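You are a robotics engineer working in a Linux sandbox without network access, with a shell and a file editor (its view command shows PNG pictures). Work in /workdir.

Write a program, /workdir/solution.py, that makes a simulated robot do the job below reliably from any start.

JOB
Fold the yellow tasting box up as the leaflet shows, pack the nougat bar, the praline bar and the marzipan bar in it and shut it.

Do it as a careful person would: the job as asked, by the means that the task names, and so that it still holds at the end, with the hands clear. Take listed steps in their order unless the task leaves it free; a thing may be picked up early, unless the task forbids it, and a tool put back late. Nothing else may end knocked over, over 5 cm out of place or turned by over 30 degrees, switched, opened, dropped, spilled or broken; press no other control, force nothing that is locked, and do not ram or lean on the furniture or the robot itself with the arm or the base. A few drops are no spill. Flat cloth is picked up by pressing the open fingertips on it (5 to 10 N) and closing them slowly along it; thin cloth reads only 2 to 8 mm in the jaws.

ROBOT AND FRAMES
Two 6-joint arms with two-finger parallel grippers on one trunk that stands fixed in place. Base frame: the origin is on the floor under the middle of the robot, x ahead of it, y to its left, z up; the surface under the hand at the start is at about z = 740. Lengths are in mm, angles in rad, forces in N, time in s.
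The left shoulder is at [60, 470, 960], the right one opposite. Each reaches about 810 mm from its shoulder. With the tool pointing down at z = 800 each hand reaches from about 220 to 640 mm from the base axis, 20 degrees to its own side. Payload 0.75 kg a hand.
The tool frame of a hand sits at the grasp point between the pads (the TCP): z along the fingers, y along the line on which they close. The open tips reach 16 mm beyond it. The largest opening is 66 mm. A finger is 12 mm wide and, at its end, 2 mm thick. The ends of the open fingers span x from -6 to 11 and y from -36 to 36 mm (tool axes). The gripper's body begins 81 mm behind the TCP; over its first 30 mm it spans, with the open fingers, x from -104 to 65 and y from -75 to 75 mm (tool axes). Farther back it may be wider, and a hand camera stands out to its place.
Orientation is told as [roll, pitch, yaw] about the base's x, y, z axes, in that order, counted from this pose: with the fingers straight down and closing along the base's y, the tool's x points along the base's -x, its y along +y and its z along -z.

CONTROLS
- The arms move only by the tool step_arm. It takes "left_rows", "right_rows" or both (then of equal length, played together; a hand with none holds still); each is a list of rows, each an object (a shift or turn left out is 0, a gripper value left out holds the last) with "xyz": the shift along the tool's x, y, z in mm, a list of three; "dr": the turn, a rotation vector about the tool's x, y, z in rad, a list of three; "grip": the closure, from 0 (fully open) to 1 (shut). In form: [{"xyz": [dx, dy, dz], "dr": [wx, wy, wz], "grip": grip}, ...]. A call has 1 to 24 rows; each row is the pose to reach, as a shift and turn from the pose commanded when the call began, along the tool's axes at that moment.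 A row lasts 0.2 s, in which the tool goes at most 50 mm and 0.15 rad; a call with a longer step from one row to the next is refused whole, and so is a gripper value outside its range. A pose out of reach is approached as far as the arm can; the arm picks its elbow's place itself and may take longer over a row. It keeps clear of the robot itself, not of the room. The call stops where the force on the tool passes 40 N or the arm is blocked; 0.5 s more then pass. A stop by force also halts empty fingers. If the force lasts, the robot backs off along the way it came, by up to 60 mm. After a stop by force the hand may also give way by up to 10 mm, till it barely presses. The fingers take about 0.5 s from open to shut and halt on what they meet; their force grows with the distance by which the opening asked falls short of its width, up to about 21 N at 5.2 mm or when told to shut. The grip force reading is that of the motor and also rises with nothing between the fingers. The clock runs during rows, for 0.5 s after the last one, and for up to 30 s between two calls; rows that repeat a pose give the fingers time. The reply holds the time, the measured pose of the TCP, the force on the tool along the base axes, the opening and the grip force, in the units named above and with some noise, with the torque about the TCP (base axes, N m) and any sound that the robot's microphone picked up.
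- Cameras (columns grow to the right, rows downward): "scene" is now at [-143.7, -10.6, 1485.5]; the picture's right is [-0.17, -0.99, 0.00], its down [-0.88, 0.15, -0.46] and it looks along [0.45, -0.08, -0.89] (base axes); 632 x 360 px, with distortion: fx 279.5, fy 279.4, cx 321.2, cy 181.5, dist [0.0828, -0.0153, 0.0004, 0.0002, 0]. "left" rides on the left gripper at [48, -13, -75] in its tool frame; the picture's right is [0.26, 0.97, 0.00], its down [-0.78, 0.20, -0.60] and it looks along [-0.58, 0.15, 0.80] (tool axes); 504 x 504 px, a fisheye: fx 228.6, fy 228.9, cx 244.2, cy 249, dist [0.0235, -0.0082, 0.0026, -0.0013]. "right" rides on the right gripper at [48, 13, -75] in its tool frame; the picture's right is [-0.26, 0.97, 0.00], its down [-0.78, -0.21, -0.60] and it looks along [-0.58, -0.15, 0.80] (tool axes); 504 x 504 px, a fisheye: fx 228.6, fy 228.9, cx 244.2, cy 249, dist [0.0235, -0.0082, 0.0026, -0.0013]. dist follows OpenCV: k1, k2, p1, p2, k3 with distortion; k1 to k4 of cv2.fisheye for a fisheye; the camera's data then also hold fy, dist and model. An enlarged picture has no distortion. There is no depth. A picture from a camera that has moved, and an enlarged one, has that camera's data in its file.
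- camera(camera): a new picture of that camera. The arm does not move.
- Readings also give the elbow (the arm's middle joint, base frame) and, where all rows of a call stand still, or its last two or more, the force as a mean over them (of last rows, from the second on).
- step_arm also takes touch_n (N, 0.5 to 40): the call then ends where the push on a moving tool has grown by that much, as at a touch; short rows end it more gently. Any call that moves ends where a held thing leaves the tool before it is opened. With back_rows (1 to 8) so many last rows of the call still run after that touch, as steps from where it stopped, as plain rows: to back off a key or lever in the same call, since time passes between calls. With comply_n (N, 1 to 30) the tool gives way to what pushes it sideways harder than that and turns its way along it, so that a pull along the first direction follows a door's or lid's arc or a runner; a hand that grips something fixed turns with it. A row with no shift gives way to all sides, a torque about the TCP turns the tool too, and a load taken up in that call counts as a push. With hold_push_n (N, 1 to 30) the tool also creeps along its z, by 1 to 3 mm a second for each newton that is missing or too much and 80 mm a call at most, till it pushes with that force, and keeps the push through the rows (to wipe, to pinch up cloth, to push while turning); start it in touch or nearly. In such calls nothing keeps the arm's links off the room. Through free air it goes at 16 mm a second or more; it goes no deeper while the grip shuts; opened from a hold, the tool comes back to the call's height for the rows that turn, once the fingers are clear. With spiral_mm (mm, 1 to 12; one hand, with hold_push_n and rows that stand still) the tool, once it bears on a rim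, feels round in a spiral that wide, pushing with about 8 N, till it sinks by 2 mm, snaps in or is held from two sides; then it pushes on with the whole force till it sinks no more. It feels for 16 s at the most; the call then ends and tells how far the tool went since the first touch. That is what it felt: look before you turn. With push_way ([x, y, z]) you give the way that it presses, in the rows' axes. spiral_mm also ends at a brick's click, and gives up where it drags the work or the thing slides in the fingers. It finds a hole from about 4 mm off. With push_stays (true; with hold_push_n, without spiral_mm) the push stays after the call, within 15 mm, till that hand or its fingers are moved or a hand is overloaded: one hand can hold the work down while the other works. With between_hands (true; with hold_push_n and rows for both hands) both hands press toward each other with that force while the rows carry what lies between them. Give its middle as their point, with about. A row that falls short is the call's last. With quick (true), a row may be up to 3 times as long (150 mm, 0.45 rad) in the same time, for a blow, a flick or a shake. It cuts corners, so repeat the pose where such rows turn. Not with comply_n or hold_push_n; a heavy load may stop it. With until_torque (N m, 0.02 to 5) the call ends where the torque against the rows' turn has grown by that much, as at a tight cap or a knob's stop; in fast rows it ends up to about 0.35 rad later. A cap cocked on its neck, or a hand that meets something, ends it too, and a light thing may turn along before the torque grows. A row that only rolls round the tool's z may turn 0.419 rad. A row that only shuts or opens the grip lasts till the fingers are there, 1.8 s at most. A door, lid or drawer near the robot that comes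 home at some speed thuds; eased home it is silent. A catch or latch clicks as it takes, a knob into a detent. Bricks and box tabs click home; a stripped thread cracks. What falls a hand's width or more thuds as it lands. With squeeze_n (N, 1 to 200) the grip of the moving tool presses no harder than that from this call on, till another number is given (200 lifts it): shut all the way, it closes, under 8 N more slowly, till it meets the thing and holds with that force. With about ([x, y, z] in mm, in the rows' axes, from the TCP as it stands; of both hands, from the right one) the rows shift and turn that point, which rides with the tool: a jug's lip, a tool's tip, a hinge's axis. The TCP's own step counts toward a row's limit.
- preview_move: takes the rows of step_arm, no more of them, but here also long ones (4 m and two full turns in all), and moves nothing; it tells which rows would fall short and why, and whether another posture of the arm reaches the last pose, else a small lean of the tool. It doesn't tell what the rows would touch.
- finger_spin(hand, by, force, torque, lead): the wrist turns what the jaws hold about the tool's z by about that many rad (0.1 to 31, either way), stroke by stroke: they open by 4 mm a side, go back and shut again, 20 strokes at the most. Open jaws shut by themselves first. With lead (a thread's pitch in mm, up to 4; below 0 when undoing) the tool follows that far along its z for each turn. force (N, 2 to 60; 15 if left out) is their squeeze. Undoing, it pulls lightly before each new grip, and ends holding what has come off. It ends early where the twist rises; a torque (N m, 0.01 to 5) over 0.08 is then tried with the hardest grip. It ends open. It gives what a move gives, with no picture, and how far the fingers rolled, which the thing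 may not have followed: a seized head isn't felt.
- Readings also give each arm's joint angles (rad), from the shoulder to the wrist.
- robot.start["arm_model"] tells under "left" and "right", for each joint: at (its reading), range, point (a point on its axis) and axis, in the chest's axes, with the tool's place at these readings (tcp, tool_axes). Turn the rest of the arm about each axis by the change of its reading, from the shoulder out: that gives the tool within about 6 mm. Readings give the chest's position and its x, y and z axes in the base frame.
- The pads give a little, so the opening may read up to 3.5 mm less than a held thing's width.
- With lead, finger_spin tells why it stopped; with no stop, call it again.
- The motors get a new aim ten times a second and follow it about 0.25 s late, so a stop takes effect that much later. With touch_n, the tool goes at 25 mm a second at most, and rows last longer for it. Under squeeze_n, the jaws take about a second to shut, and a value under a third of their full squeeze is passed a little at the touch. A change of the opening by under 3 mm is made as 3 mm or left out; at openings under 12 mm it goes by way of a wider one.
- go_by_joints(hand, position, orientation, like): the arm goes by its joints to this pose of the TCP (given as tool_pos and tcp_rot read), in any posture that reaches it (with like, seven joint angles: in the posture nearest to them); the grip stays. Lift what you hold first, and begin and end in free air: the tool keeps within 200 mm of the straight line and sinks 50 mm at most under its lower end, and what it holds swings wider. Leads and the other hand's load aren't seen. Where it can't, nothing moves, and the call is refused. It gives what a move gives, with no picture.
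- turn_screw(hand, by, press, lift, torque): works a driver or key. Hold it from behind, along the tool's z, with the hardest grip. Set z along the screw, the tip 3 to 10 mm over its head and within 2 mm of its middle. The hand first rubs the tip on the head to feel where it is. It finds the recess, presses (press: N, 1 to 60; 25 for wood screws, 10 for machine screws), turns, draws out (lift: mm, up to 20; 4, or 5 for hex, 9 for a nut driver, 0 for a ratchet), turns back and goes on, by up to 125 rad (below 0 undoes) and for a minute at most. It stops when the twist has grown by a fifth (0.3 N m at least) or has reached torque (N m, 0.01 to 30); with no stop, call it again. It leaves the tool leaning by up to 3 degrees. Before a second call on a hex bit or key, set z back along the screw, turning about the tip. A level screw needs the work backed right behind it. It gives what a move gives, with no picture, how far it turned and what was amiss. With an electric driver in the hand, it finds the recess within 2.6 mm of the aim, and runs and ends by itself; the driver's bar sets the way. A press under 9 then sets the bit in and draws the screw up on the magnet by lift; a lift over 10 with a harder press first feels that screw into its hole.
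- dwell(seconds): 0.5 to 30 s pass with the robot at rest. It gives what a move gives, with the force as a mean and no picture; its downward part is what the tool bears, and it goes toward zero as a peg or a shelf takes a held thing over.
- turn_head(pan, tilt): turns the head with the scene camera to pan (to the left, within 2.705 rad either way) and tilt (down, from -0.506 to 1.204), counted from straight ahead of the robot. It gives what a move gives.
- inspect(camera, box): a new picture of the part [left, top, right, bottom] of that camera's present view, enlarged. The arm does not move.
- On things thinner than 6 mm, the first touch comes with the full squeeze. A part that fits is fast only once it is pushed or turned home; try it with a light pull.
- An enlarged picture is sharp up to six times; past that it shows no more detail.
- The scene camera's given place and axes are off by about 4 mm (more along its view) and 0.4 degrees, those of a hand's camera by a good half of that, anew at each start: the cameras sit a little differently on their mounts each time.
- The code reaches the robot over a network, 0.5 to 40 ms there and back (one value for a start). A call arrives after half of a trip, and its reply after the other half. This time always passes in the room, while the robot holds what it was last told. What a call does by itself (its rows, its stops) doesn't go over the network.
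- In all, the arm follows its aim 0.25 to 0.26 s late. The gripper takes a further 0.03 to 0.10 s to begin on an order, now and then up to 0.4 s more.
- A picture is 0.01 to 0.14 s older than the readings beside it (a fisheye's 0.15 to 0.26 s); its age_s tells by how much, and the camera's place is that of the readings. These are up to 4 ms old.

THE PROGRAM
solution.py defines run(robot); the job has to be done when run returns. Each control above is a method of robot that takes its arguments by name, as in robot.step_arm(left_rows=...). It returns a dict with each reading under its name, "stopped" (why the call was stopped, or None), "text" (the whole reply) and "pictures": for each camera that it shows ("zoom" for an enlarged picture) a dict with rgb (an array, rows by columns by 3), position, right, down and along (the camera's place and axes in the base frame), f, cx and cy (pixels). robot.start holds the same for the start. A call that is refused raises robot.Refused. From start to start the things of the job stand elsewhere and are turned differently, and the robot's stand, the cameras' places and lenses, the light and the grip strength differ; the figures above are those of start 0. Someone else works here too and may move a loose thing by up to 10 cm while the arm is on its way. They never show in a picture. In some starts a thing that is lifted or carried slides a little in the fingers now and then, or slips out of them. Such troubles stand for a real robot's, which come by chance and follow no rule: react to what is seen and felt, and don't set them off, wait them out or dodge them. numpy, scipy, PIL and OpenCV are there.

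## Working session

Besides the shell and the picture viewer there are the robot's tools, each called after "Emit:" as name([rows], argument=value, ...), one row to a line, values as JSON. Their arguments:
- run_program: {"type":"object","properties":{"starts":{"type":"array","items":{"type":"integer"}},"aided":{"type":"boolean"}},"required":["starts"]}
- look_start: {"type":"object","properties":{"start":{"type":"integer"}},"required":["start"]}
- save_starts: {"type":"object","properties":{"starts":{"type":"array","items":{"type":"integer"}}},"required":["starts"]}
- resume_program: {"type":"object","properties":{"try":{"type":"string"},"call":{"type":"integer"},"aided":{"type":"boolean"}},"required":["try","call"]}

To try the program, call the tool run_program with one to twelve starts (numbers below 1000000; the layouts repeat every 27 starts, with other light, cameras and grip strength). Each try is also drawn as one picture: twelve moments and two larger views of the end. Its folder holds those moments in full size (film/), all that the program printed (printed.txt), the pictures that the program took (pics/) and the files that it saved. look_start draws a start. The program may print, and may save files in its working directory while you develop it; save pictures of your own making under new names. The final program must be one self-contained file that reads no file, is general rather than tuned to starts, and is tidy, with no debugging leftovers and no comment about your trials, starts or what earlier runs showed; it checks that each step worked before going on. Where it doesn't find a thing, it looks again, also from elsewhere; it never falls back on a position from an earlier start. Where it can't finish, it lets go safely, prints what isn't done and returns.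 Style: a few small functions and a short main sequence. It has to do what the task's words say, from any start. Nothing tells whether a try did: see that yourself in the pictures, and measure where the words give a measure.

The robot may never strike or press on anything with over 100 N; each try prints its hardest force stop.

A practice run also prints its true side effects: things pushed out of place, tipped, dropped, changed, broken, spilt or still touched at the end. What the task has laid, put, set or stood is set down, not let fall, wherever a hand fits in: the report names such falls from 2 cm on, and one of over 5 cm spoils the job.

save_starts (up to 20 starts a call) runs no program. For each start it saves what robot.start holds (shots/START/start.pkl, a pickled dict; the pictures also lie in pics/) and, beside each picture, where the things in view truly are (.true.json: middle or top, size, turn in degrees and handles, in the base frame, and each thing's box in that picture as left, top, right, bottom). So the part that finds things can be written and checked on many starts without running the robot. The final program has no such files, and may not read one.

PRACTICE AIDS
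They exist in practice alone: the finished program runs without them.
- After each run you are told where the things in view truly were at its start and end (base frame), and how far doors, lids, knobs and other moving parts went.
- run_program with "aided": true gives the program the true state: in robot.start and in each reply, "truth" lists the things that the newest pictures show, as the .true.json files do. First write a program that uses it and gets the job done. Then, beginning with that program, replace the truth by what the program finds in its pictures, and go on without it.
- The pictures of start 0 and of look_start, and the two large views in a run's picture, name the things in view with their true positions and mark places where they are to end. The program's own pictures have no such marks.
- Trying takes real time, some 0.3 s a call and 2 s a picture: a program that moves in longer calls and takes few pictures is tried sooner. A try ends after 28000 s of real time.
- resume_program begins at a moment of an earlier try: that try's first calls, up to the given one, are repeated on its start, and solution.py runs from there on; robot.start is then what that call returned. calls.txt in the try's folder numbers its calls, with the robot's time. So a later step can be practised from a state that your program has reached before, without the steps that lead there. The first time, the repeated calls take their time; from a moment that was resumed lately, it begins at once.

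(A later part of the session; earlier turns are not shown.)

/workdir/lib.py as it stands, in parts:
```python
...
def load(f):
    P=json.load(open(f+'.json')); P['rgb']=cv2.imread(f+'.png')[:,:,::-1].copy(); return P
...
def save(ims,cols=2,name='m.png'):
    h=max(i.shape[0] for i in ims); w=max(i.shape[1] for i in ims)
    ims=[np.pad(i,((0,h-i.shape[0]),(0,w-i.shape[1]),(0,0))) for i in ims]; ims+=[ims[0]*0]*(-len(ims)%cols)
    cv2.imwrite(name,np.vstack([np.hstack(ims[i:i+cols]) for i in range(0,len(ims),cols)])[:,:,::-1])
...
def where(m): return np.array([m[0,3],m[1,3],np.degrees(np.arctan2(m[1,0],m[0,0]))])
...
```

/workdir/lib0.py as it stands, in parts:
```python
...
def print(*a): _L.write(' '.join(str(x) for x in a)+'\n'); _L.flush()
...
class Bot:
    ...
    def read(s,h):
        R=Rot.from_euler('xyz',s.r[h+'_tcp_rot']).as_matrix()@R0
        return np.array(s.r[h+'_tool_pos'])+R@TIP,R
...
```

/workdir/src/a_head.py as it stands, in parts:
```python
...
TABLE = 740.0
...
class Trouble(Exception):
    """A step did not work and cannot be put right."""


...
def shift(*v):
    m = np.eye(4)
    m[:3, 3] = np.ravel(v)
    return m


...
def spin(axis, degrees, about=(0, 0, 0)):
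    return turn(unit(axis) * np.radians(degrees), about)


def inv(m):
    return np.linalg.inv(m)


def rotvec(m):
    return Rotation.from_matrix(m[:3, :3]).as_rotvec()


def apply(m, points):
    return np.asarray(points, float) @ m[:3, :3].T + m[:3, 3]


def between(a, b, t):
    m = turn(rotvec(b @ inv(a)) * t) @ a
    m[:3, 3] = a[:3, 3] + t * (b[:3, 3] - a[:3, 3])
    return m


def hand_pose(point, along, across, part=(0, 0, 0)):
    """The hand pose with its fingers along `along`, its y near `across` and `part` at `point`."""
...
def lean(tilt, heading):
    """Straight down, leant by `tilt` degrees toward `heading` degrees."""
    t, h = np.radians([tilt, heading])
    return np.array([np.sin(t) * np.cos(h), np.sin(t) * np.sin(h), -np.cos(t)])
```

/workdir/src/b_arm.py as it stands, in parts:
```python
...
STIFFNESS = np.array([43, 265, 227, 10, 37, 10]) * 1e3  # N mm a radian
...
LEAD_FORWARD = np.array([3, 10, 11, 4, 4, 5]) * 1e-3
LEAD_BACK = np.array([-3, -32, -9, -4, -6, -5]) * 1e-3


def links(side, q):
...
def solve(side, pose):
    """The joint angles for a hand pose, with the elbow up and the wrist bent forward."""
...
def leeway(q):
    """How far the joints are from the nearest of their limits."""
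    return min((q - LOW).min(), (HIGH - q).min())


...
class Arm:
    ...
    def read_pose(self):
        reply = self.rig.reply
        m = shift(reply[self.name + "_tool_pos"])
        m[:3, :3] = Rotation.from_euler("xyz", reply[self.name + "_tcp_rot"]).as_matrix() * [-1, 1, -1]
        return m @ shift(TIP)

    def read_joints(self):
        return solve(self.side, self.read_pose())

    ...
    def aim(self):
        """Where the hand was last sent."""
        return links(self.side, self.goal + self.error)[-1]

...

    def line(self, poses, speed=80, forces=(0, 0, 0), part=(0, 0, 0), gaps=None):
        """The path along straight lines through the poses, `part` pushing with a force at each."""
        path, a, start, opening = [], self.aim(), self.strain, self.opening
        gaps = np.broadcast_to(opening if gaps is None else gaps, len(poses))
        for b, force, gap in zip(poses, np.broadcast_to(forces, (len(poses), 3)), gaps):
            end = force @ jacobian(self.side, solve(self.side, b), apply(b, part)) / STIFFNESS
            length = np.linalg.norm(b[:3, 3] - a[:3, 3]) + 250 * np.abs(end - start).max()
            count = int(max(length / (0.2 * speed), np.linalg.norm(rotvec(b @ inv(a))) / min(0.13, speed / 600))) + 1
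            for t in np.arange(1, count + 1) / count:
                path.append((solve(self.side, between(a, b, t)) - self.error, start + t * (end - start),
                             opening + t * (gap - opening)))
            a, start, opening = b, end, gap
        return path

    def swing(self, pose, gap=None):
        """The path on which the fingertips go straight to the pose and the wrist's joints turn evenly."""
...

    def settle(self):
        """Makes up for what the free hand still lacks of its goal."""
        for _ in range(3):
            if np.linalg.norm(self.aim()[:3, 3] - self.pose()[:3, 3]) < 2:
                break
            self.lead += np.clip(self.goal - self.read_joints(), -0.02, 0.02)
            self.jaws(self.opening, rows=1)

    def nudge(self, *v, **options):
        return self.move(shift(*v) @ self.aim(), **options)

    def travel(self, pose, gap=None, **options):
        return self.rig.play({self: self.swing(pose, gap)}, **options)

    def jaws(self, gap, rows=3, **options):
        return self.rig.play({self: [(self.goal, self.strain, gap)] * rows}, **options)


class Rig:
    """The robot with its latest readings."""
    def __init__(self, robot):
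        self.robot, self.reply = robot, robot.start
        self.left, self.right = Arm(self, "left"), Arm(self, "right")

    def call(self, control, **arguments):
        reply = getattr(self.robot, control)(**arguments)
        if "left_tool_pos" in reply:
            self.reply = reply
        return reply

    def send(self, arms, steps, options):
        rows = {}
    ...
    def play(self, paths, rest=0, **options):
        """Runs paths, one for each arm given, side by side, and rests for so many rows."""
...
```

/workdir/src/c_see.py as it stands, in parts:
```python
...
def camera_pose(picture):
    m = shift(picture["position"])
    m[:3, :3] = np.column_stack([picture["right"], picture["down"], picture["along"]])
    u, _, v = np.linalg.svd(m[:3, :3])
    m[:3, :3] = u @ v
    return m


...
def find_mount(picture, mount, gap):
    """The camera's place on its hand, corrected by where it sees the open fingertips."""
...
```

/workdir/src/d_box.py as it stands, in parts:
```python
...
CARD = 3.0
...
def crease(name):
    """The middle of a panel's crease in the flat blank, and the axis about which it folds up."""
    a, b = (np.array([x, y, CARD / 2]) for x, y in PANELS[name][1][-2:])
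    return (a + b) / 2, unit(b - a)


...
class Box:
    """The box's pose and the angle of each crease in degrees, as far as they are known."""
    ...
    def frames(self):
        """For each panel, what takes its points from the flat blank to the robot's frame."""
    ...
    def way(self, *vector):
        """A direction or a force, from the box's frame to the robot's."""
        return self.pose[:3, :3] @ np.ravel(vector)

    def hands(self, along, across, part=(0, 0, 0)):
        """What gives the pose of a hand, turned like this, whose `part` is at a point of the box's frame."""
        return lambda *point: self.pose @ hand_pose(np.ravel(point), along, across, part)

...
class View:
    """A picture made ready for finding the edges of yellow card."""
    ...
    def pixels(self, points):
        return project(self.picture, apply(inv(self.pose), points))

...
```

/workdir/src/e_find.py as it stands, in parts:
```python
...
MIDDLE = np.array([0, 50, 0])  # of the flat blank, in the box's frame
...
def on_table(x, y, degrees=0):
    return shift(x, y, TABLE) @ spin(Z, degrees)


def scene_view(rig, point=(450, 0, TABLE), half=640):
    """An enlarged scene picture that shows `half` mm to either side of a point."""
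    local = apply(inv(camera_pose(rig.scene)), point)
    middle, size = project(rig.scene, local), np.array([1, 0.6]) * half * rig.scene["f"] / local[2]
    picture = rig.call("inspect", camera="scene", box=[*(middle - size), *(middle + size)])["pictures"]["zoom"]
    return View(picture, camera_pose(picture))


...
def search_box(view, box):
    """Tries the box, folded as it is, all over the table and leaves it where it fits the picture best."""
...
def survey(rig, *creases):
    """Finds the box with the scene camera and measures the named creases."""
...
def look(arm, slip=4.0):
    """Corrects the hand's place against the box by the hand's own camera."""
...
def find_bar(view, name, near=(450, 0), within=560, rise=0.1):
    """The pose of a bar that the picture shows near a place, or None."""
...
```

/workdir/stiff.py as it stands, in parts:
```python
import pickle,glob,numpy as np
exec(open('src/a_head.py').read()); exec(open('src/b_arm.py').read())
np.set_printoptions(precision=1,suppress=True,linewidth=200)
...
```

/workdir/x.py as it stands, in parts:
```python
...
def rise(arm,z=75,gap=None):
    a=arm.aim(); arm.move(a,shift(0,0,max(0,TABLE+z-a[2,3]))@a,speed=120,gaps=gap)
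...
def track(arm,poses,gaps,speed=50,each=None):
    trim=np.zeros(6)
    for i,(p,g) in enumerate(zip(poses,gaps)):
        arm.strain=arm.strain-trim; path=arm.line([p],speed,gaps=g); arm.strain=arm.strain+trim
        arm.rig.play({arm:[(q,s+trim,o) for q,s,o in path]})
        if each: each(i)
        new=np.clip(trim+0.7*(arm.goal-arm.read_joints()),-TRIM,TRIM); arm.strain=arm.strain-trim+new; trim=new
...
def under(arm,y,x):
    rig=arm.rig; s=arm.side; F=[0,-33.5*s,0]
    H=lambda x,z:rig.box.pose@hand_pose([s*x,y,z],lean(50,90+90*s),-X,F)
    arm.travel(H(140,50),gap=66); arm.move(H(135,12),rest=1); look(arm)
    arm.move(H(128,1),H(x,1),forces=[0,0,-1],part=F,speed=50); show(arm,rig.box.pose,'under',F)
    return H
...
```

View /workdir/start0/pics/000_scene.png

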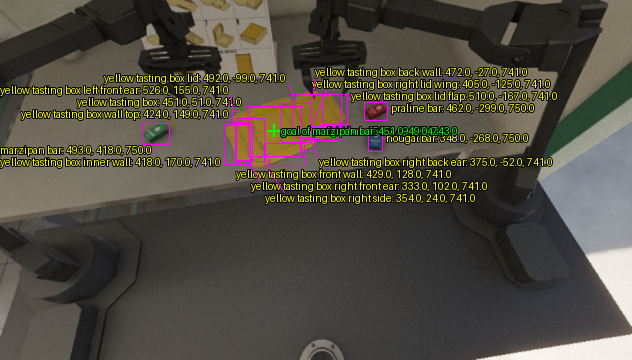

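```bash
cd /workdir && for r in 019 020 035 036 037 038 039 048 049 050 051 052 053 054 059; do echo "== $r"; f=$(ls runs/${r}_*/solution.py 2>/dev/null); [ -n "$f" ] && awk '/^def experiment/{p=1} p' $f | tail -16; done
```

```text
== 019
    rig=resume(robot,'018',57); L,R=rig.left,rig.right
    rig.call('camera',camera='scene'); B=tb(rig)
    F=[0,-33.5,0]
    def see(tag):
        show(R,B,tag,F); rig.call('camera',camera='right'); return truth(rig)
    H=lambda x,z,t=50:B@hand_pose([x,0,z],lean(t,180),-X,F)
    R.travel(H(140,60),rest=1); R.move(H(135,25),H(130,3),H(105,3),rest=1); see('under'); zoom(rig,B[:3,3],65)
    G=lambda x,z:B@hand_pose([x,0,z],lean(18,20),X)
    L.move(G(-104,40),G(-45,40),G(-45,-10),speed=80); see('held'); mark(rig)
    B=tb(rig)
    P=lambda a,r=27:H(81.5+r*np.cos(np.radians(a))+1.5*np.sin(np.radians(a)),1.5+r*np.sin(np.radians(a))-1.5*np.cos(np.radians(a)))
    for top in (60,90,115,140,165):
        R.move(*[P(a) for a in np.linspace(10,top,8)],speed=60); see(top)
        if top==115: zoom(rig,B[:3,3],65)
        R.move(*[P(a) for a in np.linspace(top,8,8)],speed=100); see('released')
    mark(rig); zoom(rig,B[:3,3],65)
== 020
def experiment(robot):
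    rig=resume(robot,'019',85); L,R=rig.left,rig.right
    rig.call('camera',camera='scene'); B=tb(rig)
    F=[0,-33.5,0]
    def see(tag):
        show(R,B,tag,F); rig.call('camera',camera='right'); return truth(rig)
    H=lambda x,z,t=50:B@hand_pose([x,0,z],lean(t,180),-X,F)
    P=lambda a,r=27:H(81.5+r*np.cos(np.radians(a))+1.5*np.sin(np.radians(a)),1.5+r*np.sin(np.radians(a))-1.5*np.cos(np.radians(a)))
    arc=lambda a,b,s=80:R.move(*[P(a) for a in np.linspace(a,b,6)],speed=s)
    arc(40,140); see('hold'); rig.call('dwell',seconds=25); see('held'); arc(140,50); see('released')
    for i in range(3): arc(50,140); arc(140,50)
    see('cycled')
    arc(50,150); R.move(H(52,0)); see('press 0'); arc(150,50); see('released')
    arc(50,150); R.move(H(50,-12)); see('press 12'); zoom(rig,B[:3,3],55); arc(150,50); see('released')
    arc(50,150); R.move(H(48,-25)); see('press 25'); arc(150,50); see('released')
    mark(rig); zoom(rig,B[:3,3],55)
== 035
def experiment(robot):
    rig=resume(robot,'034',209); L,R=rig.left,rig.right
    roll_front(R); mark(rig)
== 036
def experiment(robot):
    rig=resume(robot,'035',238); L,R=rig.left,rig.right; B=rig.box.pose
    R.move(shift(0,0,-4)@R.aim(),forces=[0,0,-10],squeeze_n=8); show(R,B); see(rig)
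    R.move(shift(0,0,-4)@R.aim(),forces=[0,0,-18],rest=3); show(R,B); A=see(rig)
    if A.get('wall top',0)<85:
        R.move(shift(0,0,8)@R.aim()); rise(L,80); L.nudge(0,40,0)
        H=lambda z:B@hand_pose([-60,-57,z],lean(50,0),-X)
        L.travel(H(65),rest=1); adopt(rig); look(L); L.move(H(48),H(42)); 
        for f in (4,8,12,18):
            L.move(H(41),forces=[0,0,-f]); show(L,B,f); see(rig)
        L.move(H(41),H(70))
    mark(rig); R.move(R.aim(),gaps=30,rest=2,squeeze_n=200); see(rig,'open'); rise(R,90); R.nudge(0,-90,0); see(rig,'free'); mark(rig)
== 037
def experiment(robot):
    rig=resume(robot,'035',238); L,R=rig.left,rig.right; B=rig.box.pose
    rig.play({R:[(R.goal,R.strain,0)]*2},squeeze_n=8); show(R,B)
    L.move(L.aim(),L.aim()@shift(0,0,-50),shift(0,50,20)@L.aim()@shift(0,0,-50))
    H=lambda z,x=-65:B@hand_pose([x,-57,z],lean(52,0),-X)
    L.travel(H(70,-100),rest=1); see(rig); adopt(rig); look(L); L.move(H(50),H(43)); show(L,B)
    for f in (4,8,12,18):
        L.move(H(41),forces=[0,0,-f]); show(L,B,f); see(rig)
    L.move(H(41),H(55,-85),H(70,-130))
    mark(rig); rig.play({R:[(R.goal,R.strain,30)]*3},squeeze_n=200); see(rig,'open'); rise(R,90); R.nudge(0,-90,0); see(rig,'free'); mark(rig)
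== 038
def experiment(robot):
    rig=resume(robot,'035',238); L,R=rig.left,rig.right; B=rig.box.pose
    rig.play({R:[(R.goal,R.strain,0)]*2},squeeze_n=8); show(R,B)
    L.move(L.aim(),L.aim()@shift(0,0,-50),shift(0,50,20)@L.aim()@shift(0,0,-50))
    H=lambda z,x=-60:B@hand_pose([x,-55,z],lean(64,0),-X)
    L.travel(H(70,-100),rest=1); adopt(rig); look(L); L.move(H(52),H(45)); show(L,B)
    for f in (10,16,22,26):
        L.move(H(42),forces=B[:3,:3]@[0,f/12,-f],rest=1); show(L,B,f); A=see(rig)
    L.move(H(42),H(60,-65)); see(rig); L.move(H(75,-130))
    mark(rig); rig.play({R:[(R.goal,R.strain,30)]*3},squeeze_n=200); see(rig,'open'); rise(R,90); R.nudge(0,-110,0); see(rig,'free'); mark(rig)
== 039
def experiment(robot):
    rig=resume(robot,'038',249); L,R=rig.left,rig.right; B=rig.box.pose
    H=lambda z,x=-60:B@hand_pose([x,-55,z],lean(64,0),-X)
    L.move(H(42),H(60,-65),H(75,-150)); rig.box.angles.update({'front wall':90,'wall top':88,'inner wall':92,'left side':89,'right side':89,'left front ear':90,'right front ear':90})
    G=R.pose(); R.move(G,shift(-55,0,1)@G,speed=50); rig.box.pose=shift(-60,0,0)@B; L.nudge(0,30,20,rest=1); look(L,15); mark(rig,'moved')
    B=rig.box.pose; G=R.aim(); T=B@spin(X,7,np.array([0,-63,0]))@inv(B)
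    s=-1; F=[0,33.5,0]; H=lambda x,y,z:rig.box.pose@hand_pose([s*x,y,z],lean(50,90+90*s),-X,F)
    L.travel(H(140,165,50),gap=66); L.move(H(135,165,12),rest=1); look(L)
    R.move(T@G); see(rig,'tilted',up=60)
    L.move(H(128,165,1),H(92,165,1),forces=[0,0,-1],part=F,speed=50); R.move(G,forces=[0,0,-4]); see(rig,'down',up=60)
    P=lambda a:H(88,61.5+103*np.cos(np.radians(a)),1+103*np.sin(np.radians(a)))
    L.move(*[P(a) for a in (10,20,30,40)],rest=10); see(rig,'lifted',up=60); L.move(*[P(a) for a in (30,20,10)],H(98,165,1)); see(rig,'let down',up=60); mark(rig)
    rig.play({R:[(R.goal,R.strain,30)]*3},squeeze_n=200); rise(R,90); R.nudge(0,-80,0); see(rig,'released',up=60)
    hold(R,45,155,35,18); see(rig,'held',up=60); mark(rig); fold_wing(L); mark(rig)
== 048
def experiment(robot):
    rig=resume(robot,'039',253); L,R=rig.left,rig.right; box=rig.box; B=box.pose; G=R.aim()
    H,F,o=finger(L,'left lid wing',along=0); L.travel(H(60,50),gap=66); L.move(H(57,12),rest=1); look(L)
    R.move(B@spin(X,10,np.array([0,-63,0]))@inv(B)@G); L.move(H(50,1),H(10,1),forces=[0,0,-1],part=F,speed=50); seel(rig,'under')
    R.move(G); rig.play({R:[(R.goal,R.strain,30)]*3},squeeze_n=200); rise(R,80); hold(R,10,10,28,18); seel(rig,'held')
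    P=lambda a:box.pose@shift(0,95*np.cos(np.radians(a))-95,95*np.sin(np.radians(a)))@inv(box.pose)@H(12,1)
    L.move(*[P(a) for a in (10,20,30,40,48)],rest=10); seel(rig,'lifted'); L.move(*[P(a) for a in (35,20,10)],H(22,1)); seel(rig,'let down'); mark(rig)
    back_off(R); hold(R,35,156,35,18); box.lid_down=True; seel(rig,'held'); sweep(L,'left lid wing',22,158); mark(rig)
    back_off(R); box.lid_down=False; seel(rig,'released'); get_under(R,'right lid wing',20); hold(L,-30,156,35,18); box.lid_down=True; sweep(R,'right lid wing',22,158)
    back_off(L); box.lid_down=False; seel(rig,'released'); mark(rig)
== 049
def experiment(robot):
    rig=resume(robot,'048',271); L,R=rig.left,rig.right; box=rig.box
    H,F,o=finger(L,'left lid wing'); L.move(H(12,3)); L.settle(); L.move(H(12,1),forces=[0,0,-1],part=F); show(L,box.pose,'under',F)
    back_off(R); hold(R,35,156,35,14); box.lid_down=True; seel(rig,'held'); sweep(L,'left lid wing',20,158); mark(rig)
    back_off(R); box.lid_down=False; get_under(R,'right lid wing',12); hold(L,-30,156,35,14); box.lid_down=True; sweep(R,'right lid wing',20,158)
    back_off(L); box.lid_down=False; seel(rig,'released'); mark(rig)
    L.travel(box.pose@hand_pose([-260,100,120],lean(35,0),-X)); G=hand_pose([0,-58,17],-Z,-Y)
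    R.travel(box.pose@shift(0,0,70)@G,gap=36,rest=1); look(R); R.move(box.pose@G); R.jaws(0,squeeze_n=8); R.jaws(0)
    B0=box.pose; B1=shift(400,-90,TABLE); R.move(*[between(B0,B1,t)@shift(0,0,1)@G for t in(.25,.5,.75,1)],speed=70); box.pose=B1; R.jaws(30,squeeze_n=200); rise(R,90); seel(rig,'turned'); mark(rig)
    get_under(L,'lid flap',12); hold(R,0,172,35,14,heading=90,across=-Y); box.lid_down=True; sweep(L,'lid flap',20,165); back_off(R); box.lid_down=False; seel(rig,'released'); mark(rig)
== 050
def experiment(robot):
    rig=resume(robot,'049',295); L,R=rig.left,rig.right; box=rig.box
    hold(L,20,156,35,14); box.lid_down=True; sweep(R,'right lid wing',20,150)
    back_off(L); box.lid_down=False; seel(rig,'released'); mark(rig)
    L.travel(box.pose@hand_pose([-260,100,120],lean(35,0),-X)); G=hand_pose([0,-58,17],-Z,-Y)
    R.travel(box.pose@shift(0,0,70)@G,gap=36,rest=1); look(R); R.move(box.pose@G); R.jaws(0,squeeze_n=8); R.jaws(0)
    B0=box.pose; B1=shift(400,-90,TABLE); R.move(*[between(B0,B1,t)@shift(0,0,1)@G for t in(.25,.5,.75,1)],speed=70); box.pose=B1; R.jaws(30,squeeze_n=200); rise(R,90); seel(rig,'turned'); mark(rig)
    get_under(L,'lid flap',12); hold(R,0,162,35,14,heading=90,across=-Y); box.lid_down=True; sweep(L,'lid flap',20,165,k=1.3); back_off(R); box.lid_down=False; seel(rig,'released'); mark(rig)
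== 051
def experiment(robot):
    rig=resume(robot,'049',295); L,R=rig.left,rig.right; box=rig.box
    hold(L,20,156,35,14,heading=30,across=-unit([.87,.5,0])); box.lid_down=True; sweep(R,'right lid wing',20,150)
    back_off(L); box.lid_down=False; seel(rig,'released'); mark(rig)
    L.travel(box.pose@hand_pose([-260,100,120],lean(35,0),-X)); G=hand_pose([0,-58,17],-Z,-Y)
    R.travel(box.pose@shift(0,0,70)@G,gap=36,rest=1); look(R); R.move(box.pose@G); R.jaws(0,squeeze_n=8); R.jaws(0)
    B0=box.pose; B1=shift(400,-90,TABLE); R.move(*[between(B0,B1,t)@shift(0,0,1)@G for t in(.25,.5,.75,1)],speed=70); box.pose=B1; R.jaws(30,squeeze_n=200); rise(R,90); seel(rig,'turned'); mark(rig)
    get_under(L,'lid flap',12); hold(R,0,162,35,14,heading=90,across=-Y); box.lid_down=True; sweep(L,'lid flap',20,165,k=1.3); back_off(R); box.lid_down=False; seel(rig,'released'); mark(rig)
== 052
def experiment(robot):
    rig=resume(robot,'051',346); L,R=rig.left,rig.right; box=rig.box
    rise(R,100); hold_top(R)
    H=lambda y,z:box.pose@hand_pose([0,y,z],lean(50,-90),X)
    L.travel(H(260,60),gap=0); L.move(H(240,25),rest=1); look(L); L.move(H(195,18)); mark(rig)
    for steps in ([(30,0),(45,5)],[(60,12),(75,22)],[(88,35),(90,48)]): push_lid(L,steps)
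    mark(rig); back_off(R,50); seel(rig,'holder off')
    for steps in ([(90,60),(90,70)],[(90,80)],[(90,90)]): push_lid(L,steps,3)
    push_lid(L,[(90,90)],8,rest=3); mark(rig); push_lid(L,[(90,90,85,40)],0); mark(rig)
== 053
def experiment(robot):
    rig=resume(robot,'052',364); L,R=rig.left,rig.right; box=rig.box
    push_lid(L,[(80,30),(60,20),(45,10,85,15)],0); back_off(R,50); seel(rig,'holder off'); mark(rig); block(R)
    L.move(lid_pose(box,45,19,100,70)[0],rest=1); look(L); mark(rig)
    for steps in ([(50,20,100),(65,25,96)],[(80,35,92),(90,48,88)],[(90,60),(90,70)],[(90,80)],[(90,90)]): push_lid(L,steps,2)
    push_lid(L,[(90,90)],8,rest=3); mark(rig); push_lid(L,[(90,90,85,40)],0); mark(rig)
== 054
def experiment(robot):
    rig=resume(robot,'052',358); L,R=rig.left,rig.right; box=rig.box; Rm=box.pose[:3,:3]
    R.move(R.aim(),forces=Rm@[0,4,-14],rest=1); show(R,box.pose); seel(rig)
    for steps in ([(30,0),(45,5),(60,10),(75,15)],[(88,30),(90,48)],[(90,60),(90,70)],[(90,78)]): push_lid(L,steps); show(R,box.pose)
    mark(rig); back_off(R,50); seel(rig,'holder off')
    for steps in ([(90,90)],): push_lid(L,steps,3)
    push_lid(L,[(90,90)],8,rest=3); mark(rig); push_lid(L,[(90,90,85,40)],0); mark(rig)
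== 059
def experiment(robot):
    rig=resume(robot,'051',334); L,R=rig.left,rig.right; box=rig.box; Rm=box.pose[:3,:3]
    sweep(L,'lid flap',95); back_off(R); box.lid_down=False; rise(R,100); hold_top(R,14,-53)
    H=lambda y,z:box.pose@hand_pose([0,y,z],lean(50,-90),X)
    L.travel(H(260,60),gap=0); L.move(H(240,25),H(195,18)); mark(rig)
    for steps in ([(30,0),(45,5),(60,10),(75,15),(88,30),(90,48)],[(90,58),(90,66)]): push_lid(L,steps); mark(rig)
    T=lambda y,z:box.pose@hand_pose([0,y,z],lean(62,90),-Y)
    R.move(R.aim(),T(-80,54),T(-80,82)); seel(rig,'holder off'); mark(rig)
    for p in ((-60,80),(-50,72),(-45,66)): R.move(T(*p),forces=Rm@[0,1,0],speed=50); show(R,box.pose); seel(rig)
    for p,a in (((-48,56),73),((-51,49),80)):
        q,n=lid_pose(box,90,a); rig.play({L:L.line([q],50,forces=n*2),R:R.line([T(*p)],50,forces=Rm@[0,1,0])}); show(R,box.pose); seel(rig); mark(rig)
    push_lid(L,[(90,85)],3); R.move(T(-90,60)); push_lid(L,[(90,90)],8,rest=10); mark(rig); push_lid(L,[(90,90,85,60)],0); rig.call('dwell',seconds=10); seel(rig); mark(rig)
```

```bash
cd /workdir && for r in 017 018; do echo == $r; cut -c1-170 runs/${r}_*/log.txt | head -50; done
```

```text
== 017
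#36 look left 190 0.27 moved [0.  1.9 0.6] [0.7 0.2 0.4]
#37  left at [-102.5   -2.9   14.4] aim [-104.   -0.   12.] gap 0.0
#38  left at [-95.2   3.8   5.2] aim [-104.    0.  -12.] gap 0.0
#39 TRUTH  BOX [412.0, -21.0, 742.0] -96.0 tilt 0
#41 look right 270 0.27 moved [-0.1 -3.7 -1.5] [-0.1  0.8 -0.1]
#47 down right at [124.6   2.5   0.9] aim [126.   -0.   -1.5] gap 66.0
#47 MARK ready t 52.0 real 18
#49 pushed right at [118.    5.1   0.9] aim [109.   0.  -1.] gap 66.0
#50 TRUTH  BOX [413.0, -21.0, 742.0] -96.0 tilt 0
#51 4 right at [117.8   4.6  10.1] aim [109.    0.   14.3] gap 66.0
#52 TRUTH  BOX [413.0, -21.0, 745.0] -96.0 tilt 3; left side=2.6; back wall=0.8
#53 10 right at [116.3   4.4  28.8] aim [106.6   0.   34.2] gap 66.0
#54 TRUTH  BOX [413.0, -20.0, 752.0] -96.0 tilt 8; left side=7.7; right side=1.1; back wall=2.1; front wall=1.1
#55 15 right at [113.    4.5  44.9] aim [103.    0.   50.4] gap 66.0
#56 TRUTH  BOX [413.0, -19.0, 759.0] -96.0 tilt 12; left side=12.1; right side=2.6; back wall=3.1; front wall=1.5
#57 off right at [133.7   2.8  58.6] aim [132.8   3.1  60.4] gap 66.0
#58 TRUTH  BOX [413.0, -21.0, 742.0] -96.0 tilt 0; right side=1.0; front wall=0.7; left lid wing=1.1
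#58 MARK  t 57.7 real 30
#60 look right 268 0.28 moved [0.2 0.2 0.1] [-0.2 -0.4  0.1]
#66 down right at [126.4   1.9   1.1] aim [126.    0.   -1.5] gap 66.0
#67 pushed right at [117.8   4.6   0.9] aim [109.  -0.  -1.] gap 66.0
#68 TRUTH  BOX [413.0, -21.0, 742.0] -96.0 tilt 0; right side=1.0; front wall=0.7
#69 4 right at [117.9   3.4   9.4] aim [109.    0.   14.3] gap 66.0
#70 TRUTH  BOX [413.0, -21.0, 745.0] -96.0 tilt 2; left side=2.3; right side=0.9; front wall=0.7
#71 10 right at [116.1   3.7  30.1] aim [106.6   0.   34.2] gap 66.0
#72 TRUTH  BOX [413.0, -20.0, 753.0] -96.0 tilt 8; left side=8.2; right side=0.9; back wall=2.1; front wall=1.1
#74 25 right at [102.4   5.9  78. ] aim [91.6 -0.  81.7] gap 66.0
#75 TRUTH  BOX [415.0, -15.0, 772.0] -95.0 tilt 22; left side=21.6; right side=3.7; front wall=1.6; back wall=5.4
#76 off right at [122.5   3.1  91.7] aim [121.4   3.1  91.7] gap 66.0
#77 TRUTH  BOX [415.0, -22.0, 744.0] -95.0 tilt 2; left side=1.5; right side=0.9; front wall=0.6; left lid wing=1.4
#77 MARK  t 71.0 real 53
== 018
#48 TRUTH  BOX [412.0, -21.0, 742.0] -96.0 tilt 0
#50 45 right at [ 61.8   7.2 138.9] aim [ 53.6  -0.  136.1] gap 66.0
#51 TRUTH  BOX [417.0, 1.0, 796.0] -95.0 tilt 42; left side=41.5; right side=9.3; front wall=3.1; back wall=11.7
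#53 33 right at [ 87.1   8.2 106.6] aim [ 78.7   0.  105. ] gap 66.0
#54 TRUTH  BOX [417.0, -9.0, 783.0] -95.0 tilt 31; left side=30.6; right side=5.5; front wall=3.2; back wall=7.0
#56 off right at [126.4   2.4  92.3] aim [126.    2.6  94.1] gap 66.0
#57 TRUTH  BOX [416.0, -21.0, 747.0] -95.0 tilt 4; left side=4.2; right side=1.0; front wall=0.9; left lid wing=2.1
#57 MARK  t 60.3 real 30
#58 10 s right at [127.    1.7  92. ] aim [126.    2.6  94.1] gap 66.0
#59 TRUTH  BOX [416.0, -21.0, 747.0] -95.0 tilt 4; left side=4.2; right side=1.0; front wall=0.9; left lid wing=2.1
```

```bash
cd /workdir && python3 - <<'EOF'
import re
s=open('src/b_arm.py').read()
s=s.replace('''LEAD_BACK = np.array([-3, -32, -9, -4, -6, -5]) * 1e-3
''','''LEAD_BACK = np.array([-3, -32, -9, -4, -6, -5]) * 1e-3
TRIM = np.array([60, 25, 20, 100, 40, 50]) * 1e-3  # the most that is added to make up for a lag
''')
s=s.replace('''def line(self, poses, speed=80, forces=(0, 0, 0), part=(0, 0, 0), gaps=None):''','''def line(self, poses, speed=80, forces=(0, 0, 0), part=(0, 0, 0), gaps=None, trim=0):''')
s=s.replace('''apply(b, part)) / STIFFNESS
''','''apply(b, part)) / STIFFNESS + trim
''')
s=s.replace('''    def settle(self):''','''    def track(self, poses, gaps=None):
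        """Goes through the poses one by one and pushes the harder the more the hand lags."""
        trim = np.zeros(6)
        for pose, gap in zip(poses, np.broadcast_to(self.opening if gaps is None else gaps, len(poses))):
            self.rig.play({self: self.line([pose], 50, gaps=gap, trim=trim)})
            trim = np.clip(trim + 0.7 * (self.goal - self.read_joints()), -TRIM, TRIM)

    def settle(self):''')
s=s.replace('''    def nudge(self, *v, **options):
        return self.move(shift(*v) @ self.aim(), **options)
''','''    def rise(self, height=90):
        """Eases off and lifts the hand straight up to a height over the table."""
        here = self.aim()
        self.move(here, shift(0, 0, max(0, TABLE + height - here[2, 3])) @ here, speed=120)

    def press(self, force):
        """Pushes where the hand is; a stop by force only means that it pushes hard enough."""
        here = self.aim()
        try:
            self.move(here, forces=force, rest=1)
        except Trouble:
            self.move(here, forces=0.6 * np.asarray(force))
''')
s=s.replace('''        self.robot, self.reply = robot, robot.start
''','''        self.robot, self.reply, self.clicks = robot, robot.start, 0
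''')
s=s.replace('''            self.reply = reply
        return reply
''','''            self.reply = reply
        self.clicks += " ".join(re.findall("heard:.*", reply["text"])).count("click")
        return reply
''')
open('src/b_arm.py','w').write(s)
s=open('src/a_head.py').read()
s=s.replace('''    """A step did not work and cannot be put right."""
''','''    """Something did not work."""


def require(condition, complaint):
    if not condition:
        raise Trouble(complaint)
''')
open('src/a_head.py','w').write(s)
EOF
cat > src/f_fold.py <<'EOF'


# ---------------------------------------------------------------- handling the box

def park(*arms):
    """Lifts the hands and takes them out of the scene camera's way."""
    for arm in arms:
        arm.rise()
    arms[0].rig.play({arm: arm.swing(hand_pose([300, -400 * arm.side, 980], -Z, Y)) for arm in arms})


def approach(arm, pose, gap):
    arm.travel(pose, gap, rest=1)
    look(arm)


def offset(box, goal):
    """How far the box is from a pose, in mm and in degrees."""
    return np.linalg.norm(goal[:2, 3] - box.pose[:2, 3]), np.degrees(rotvec(goal @ inv(box.pose))[2])


def shove(rig, goal):
    """Slides the flat blank to a pose under the fingertips of both hands, turning it 65 degrees at most."""
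    box, arms = rig.box, (rig.left, rig.right)
    centred = shift(apply(goal, MIDDLE) - apply(box.pose, MIDDLE)) @ box.pose
    ways = [box.pose] + [centred @ spin(Z, a, MIDDLE) for a in np.linspace(0, np.clip(offset(box, goal)[1], -65, 65), 5)]
    spots = np.mgrid[-65:66:13, -45:196:20, 2:3].reshape(3, -1).T
    tracks = {}
    for arm in arms:
        points = np.array([apply(way, spots) for way in ways])
        best = np.linalg.norm(points[..., :2] - [200, -550 * arm.side], axis=2).max(0).argmin()
        along = lean(27, 70 * arm.side)
        tracks[arm] = [hand_pose(point, along, Y) for point in points[:, best]]
        approach(arm, shift(0, 0, 55) @ tracks[arm][0], 0)
        tracks[arm][0][:3, 3] = apply(box.pose, spots[best])
    rig.play({arm: arm.line([poses[0], poses[0]], forces=[0 * Z, -5 * Z]) for arm, poses in tracks.items()})
    for i in range(1, len(ways)):
        steps = {arm: poses[i][:3, 3] - poses[i - 1][:3, 3] for arm, poses in tracks.items()}
        count = int(max(np.linalg.norm(step) for step in steps.values()) / 14) + 1
        paths = {}
        for arm, poses in tracks.items():
            force = 1.7 * steps[arm] / (np.linalg.norm(steps[arm]) + 0.5) - 5 * Z
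            paths[arm] = [arm.line([between(poses[i - 1], poses[i], (k + 1) / count)], forces=force)[-1] for k in range(count)]
        rig.play(paths)
    box.pose = ways[-1]


def hold(arm, x, y, tilt=30, force=17, heading=None, across=-X):
    """Presses the box onto the table with the shut fingertips."""
    at = arm.rig.box.hands(lean(tilt, 90 + 90 * arm.side if heading is None else heading), across)
    approach(arm, at(x, y, 65), 0)
    arm.move(at(x, y, 12), at(x, y, 2))
    arm.press(-force * Z)


class Finger:
    """The outer finger of an open hand, placed by its tip's distance out from a crease and its height."""

    def __init__(self, arm, name, tilt=48, along=0):
        point, axis = crease(name)
        self.arm, self.box, self.tilt = arm, arm.rig.box, tilt
        self.origin, self.out = point * [1, 1, 0] + along * axis, np.cross(Z, axis)
        self.flip = -1 if self.out[0] > 0.5 else 1

    def part(self, gap=66):
        return (gap / 2 + 0.5) * self.flip * Y

    def at(self, distance, height, gap=66):
        along = -self.vector(90 - self.tilt)
        return self.box.hands(along, self.flip * self.out, self.part(gap))(self.origin + distance * self.out + height * Z)

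    def vector(self, degrees):
        return np.cos(np.radians(degrees)) * self.out + np.sin(np.radians(degrees)) * Z

    def behind(self, degrees, radius, gap=66):
        """The pose in which the tip touches the back of a panel that is folded so far."""
        point = radius * self.vector(degrees) + CARD / 2 * (Z + self.vector(degrees - 90))
        return self.at(point @ self.out, point[2], gap)

    def move(self, poses, forces=((0, 0, 0),), speed=50):
        """Goes through the poses, pushing with forces that are given in the box's frame."""
        self.arm.move(*poses, forces=[self.box.way(force) for force in forces], part=self.part(), speed=speed)

    def land(self, distance):
        """Comes down close over the table and looks."""
        self.arm.travel(self.at(distance + 3, 55), 66)
        self.arm.move(self.at(distance, 13), rest=1)
        look(self.arm)

    def slide_under(self, start, end):
        self.move([self.at(start, 3), self.at(start - 3, 1), self.at(end, 1)], [0 * Z, -Z, -Z - self.out])

    def pry(self, edge, lever, angles):
        """Lifts flat card by the tip's friction on its edge, round a hinge that is `lever` away."""
        self.land(edge + 10)
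        self.move([self.at(edge + 6.5, 1)])
        self.move([self.at(edge + 5.5, 0), self.at(edge, 0), self.at(edge, 0)], [-1.5 * Z, -1.5 * Z, -Z - 3 * self.out], 40)
        arc = [(lever - 1) * self.vector(a) for a in angles]
        self.move([self.at(edge - lever + p @ self.out, 1 + p[2]) for p in arc],
                  [0.7 * self.vector(a + 90) - 3 * self.vector(a) for a in angles], 60)

    def sweep(self, top, radius, seconds):
        """Bends the panel that lies on the finger to `top` degrees and holds it there, so that it keeps a bend."""
        self.move([self.at(radius - 4, 15)], [4 * Z])
        self.arm.move(self.at(radius - 4, 15, 24), gaps=24, forces=4 * Z, part=self.part(24), rest=1)
        self.arm.track([self.behind(a, radius, 24) for a in [*range(55, top - 8, 15), top, top]])
        self.arm.rig.call("dwell", seconds=seconds)
        self.arm.move(self.at(-5, radius + 5, 24), self.at(12, 44, 24), self.at(40, 62, 24))


# ---------------------------------------------------------------- folding

def fold_side(rig, arm):
    """Folds up the side by that arm. The flat blank is first tipped up, which lets the fingers under."""
    other, name = rig.other(arm), arm.name + " side"
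    finger = Finger(arm, name)
    if rig.box.angles[other.name + " side"] < 40:
        hold(other, -103 * arm.side, 0, 18, 13)
        lifter = Finger(arm, name, 18)
        lifter.pry(37, 200, [*range(4, 52, 6), 52, *range(46, 12, -6)])
        lifter.move([lifter.at(55, 55)])
        arm.travel(finger.at(55, 55))
        finger.move([finger.at(50, 10)], speed=80)
        finger.slide_under(48, 20)
        other.rise(40)
        hold(other, -38 * arm.side, 20)
        look(arm)
    else:
        hold(other, -38 * arm.side, 20)
        finger.land(50)
        finger.slide_under(48, 24)
    finger.sweep(140, 27, 15)


def fold_ear(rig, arm, end):
    """Pinches an ear from above and twists it far in; end is -1 at the front and 1 at the back."""
    box, name = rig.box, f"{arm.name} {'front' if end < 0 else 'back'} ear"

    def at(angle, flip, height=99):
        point = [arm.side * height, end * (92 - 0.21 * (height - 99)), CARD / 2]
        return (box.frames()[arm.name + " side"] @ spin(crease(name)[1], angle, crease(name)[0])
                @ hand_pose(point, [-arm.side, 0.21 * end, 0], flip * Z))

    hold(rig.other(arm), -38 * arm.side, 28)
    flip = max((1, -1), key=lambda f: min(leeway(solve(arm.side, at(a, f))) for a in range(0, 165, 5)))
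    approach(arm, at(box.angles[name], flip, 140), 30)
    arm.move(at(box.angles[name], flip))
    arm.jaws(0, squeeze_n=200)
    arm.move(*[at(a, flip) for a in np.linspace(box.angles[name], 162, 9)[1:]], speed=100, rest=10)
    arm.move(*[at(a, flip) for a in np.linspace(162, 88, 5)[1:]], speed=100)
    arm.jaws(20)
    arm.move(at(88, flip, 150))
EOF
cat > src/h_main.py <<'EOF'


# ---------------------------------------------------------------- the job

def begin(robot):
    rig = Rig(robot)
    for arm in rig.left, rig.right:
        picture = robot.start["pictures"][arm.name]
        arm.mount = find_mount(picture, inv(arm.read_pose()) @ camera_pose(picture), arm.gap())[0]
    park(rig.left, rig.right)
    rig.call("turn_head", pan=0, tilt=0.9)
    rig.scene = rig.call("camera", camera="scene")["pictures"]["scene"]
    rig.box = Box(on_table(450, 0))
    search_box(scene_view(rig), rig.box)
    survey(rig)
    return rig


def attempt(rig, action, *arguments):
    """Runs an action and takes the hands away, whether it went well or not."""
    try:
        action(rig, *arguments)
    except (Trouble, rig.robot.Refused) as why:
        print(f"{action.__name__}: {why}")
    park(rig.left, rig.right)


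def set_out(rig, goal, action):
    """Brings the box to a pose on the table."""
    for _ in range(7):
        distance, angle = offset(rig.box, goal)
        if distance < 10 and abs(angle) < 4:
            return
        attempt(rig, action, goal)
        survey(rig)
    raise Trouble("the box cannot be brought into place")


def fold(rig, name, least, action, *arguments):
    """Repeats an action until a crease stays folded by at least so many degrees."""
    for _ in range(3):
        attempt(rig, action, *arguments)
        survey(rig, name)
        if rig.box.angles[name] >= least:
            return
    raise Trouble(f"the {name} does not stay folded")
EOF
python3 - <<'EOF'
s=open('/workdir/src/b_arm.py').read()
s=s.replace('''    def call(self, control, **arguments):''','''    def other(self, arm):
        return self.left if arm is self.right else self.right

    def call(self, control, **arguments):''')
open('/workdir/src/b_arm.py','w').write(s)
EOF
grep -h "heard" runs/037*/log.txt | head -3; python3 -c "
import json
for k in (0,9):
  T=json.load(open(f'/workdir/shots/{k}/pics/000_scene.true.json')); T=T['things'] if isinstance(T,dict) else T
  print([ (t['name'],t.get('centre'),t.get('yaw')) for t in T if 'box ' not in t['name']])
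"; ls shots/0 shots/0/pics
```

```text
#251 TXT heard: click, click
[('yellow tasting box', [451.0, 51.0, 741.0], -165.0), ('nougat bar', [348.0, -268.0, 750.0], -109.0), ('praline bar', [462.0, -299.0, 750.0], -160.0), ('marzipan bar', [493.0, 418.0, 750.0], -143.0)]
[('yellow tasting box', [389.0, -120.0, 741.0], -88.0), ('nougat bar', [434.0, -333.0, 750.0], 38.0), ('praline bar', [618.0, -309.0, 750.0], 114.0), ('marzipan bar', [544.0, 343.0, 750.0], -80.0)]
shots/0:
pics
start.pkl

shots/0/pics:
000_left.json
000_left.png
000_left.true.json
000_right.json
000_right.png
000_right.true.json
000_scene.json
000_scene.png
000_scene.true.json
```

```bash
cd /workdir && cat > t.py <<'EOF'
from lib import *
import lib
ims=[]
for s in (0,4,7,10):
    out=pickle.load(open(f'runs/065_start{s}/bars.pkl','rb'))
    for P,pose,hand,t in out[1:]:
        v=View(P,pose); name=t['name'].split()[0]
        res=[]
        for shr in (0,0.5,1.0):
            lib.BAR=np.array([(x, y, z) for x in (-18+shr, 18-shr) for y in (-32+shr, 32-shr) for z in (shr, 20-shr)])
            b=find_bar(v,name,t['centre'][:2],60,20); res.append(round(b[2,3]-740,1))
        print(s,name,res,where(b)-[*t['centre'][:2],t['yaw']],t['size'],[k for k in t])
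        px=v.pixels(apply(b,lib.BAR)); c=px.mean(0).astype(int); im=cv2.resize(P['rgb'][max(c[1]-70,0):c[1]+70,max(c[0]-70,0):c[0]+70],None,fx=2.5,fy=2.5)
        for p in px: cv2.circle(im,tuple(((p-[max(c[0]-70,0),max(c[1]-70,0)]+.5)*2.5).astype(int).tolist()),2,(255,255,0),-1)
        ims.append(im)
save(ims[:8],4)
EOF
python3 t.py | cut -c1-200
```

```text
0 nougat [np.float64(-6.8), np.float64(-3.0), np.float64(0.8)] [  2.8  -0.8 185.1] [36.0, 64.0, 20.0] ['name', 'centre', 'size', 'yaw', 'tilt', 'foot_top_z']
0 praline [np.float64(-6.0), np.float64(-2.3), np.float64(1.4)] [  2.2  -0.6 183.6] [36.0, 64.0, 20.0] ['name', 'centre', 'size', 'yaw', 'tilt', 'foot_top_z']
0 marzipan [np.float64(-5.3), np.float64(-1.7), np.float64(1.9)] [  2.1   0.9 183. ] [36.0, 64.0, 20.0] ['name', 'centre', 'size', 'yaw', 'tilt', 'foot_top_z']
4 nougat [np.float64(-7.2), np.float64(-3.5), np.float64(0.3)] [3.3 7.8 0.9] [36.0, 64.0, 20.0] ['name', 'centre', 'size', 'yaw', 'tilt', 'foot_top_z']
4 praline [np.float64(-5.3), np.float64(-1.6), np.float64(2.1)] [  3.5   5.7 179.9] [36.0, 64.0, 20.0] ['name', 'centre', 'size', 'yaw', 'tilt', 'foot_top_z']
4 marzipan [np.float64(-7.2), np.float64(-3.5), np.float64(0.2)] [  1.8   5.1 177.3] [36.0, 64.0, 20.0] ['name', 'centre', 'size', 'yaw', 'tilt', 'foot_top_z']
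7 nougat [np.float64(-11.2), np.float64(-7.7), np.float64(-4.1)] [  0.   -2.9 180. ] [36.0, 64.0, 20.0] ['name', 'centre', 'size', 'yaw', 'tilt', 'foot_top_z']
7 marzipan [np.float64(-9.8), np.float64(-6.4), np.float64(-2.9)] [ 5.1 -5.  -0.2] [36.0, 64.0, 20.0] ['name', 'centre', 'size', 'yaw', 'tilt', 'foot_top_z']
10 nougat [np.float64(-6.0), np.float64(-2.3), np.float64(1.3)] [0.3 1.7 0.2] [36.0, 64.0, 20.0] ['name', 'centre', 'size', 'yaw', 'tilt', 'foot_top_z']
10 praline [np.float64(-4.8), np.float64(-1.2), np.float64(2.5)] [ -1.8   2.1 180.2] [36.0, 64.0, 20.0] ['name', 'centre', 'size', 'yaw', 'tilt', 'foot_top_z']
10 marzipan [np.float64(-7.0), np.float64(-3.3), np.float64(0.4)] [ -0.3   0.6 179.1] [36.0, 64.0, 20.0] ['name', 'centre', 'size', 'yaw', 'tilt', 'foot_top_z']
```

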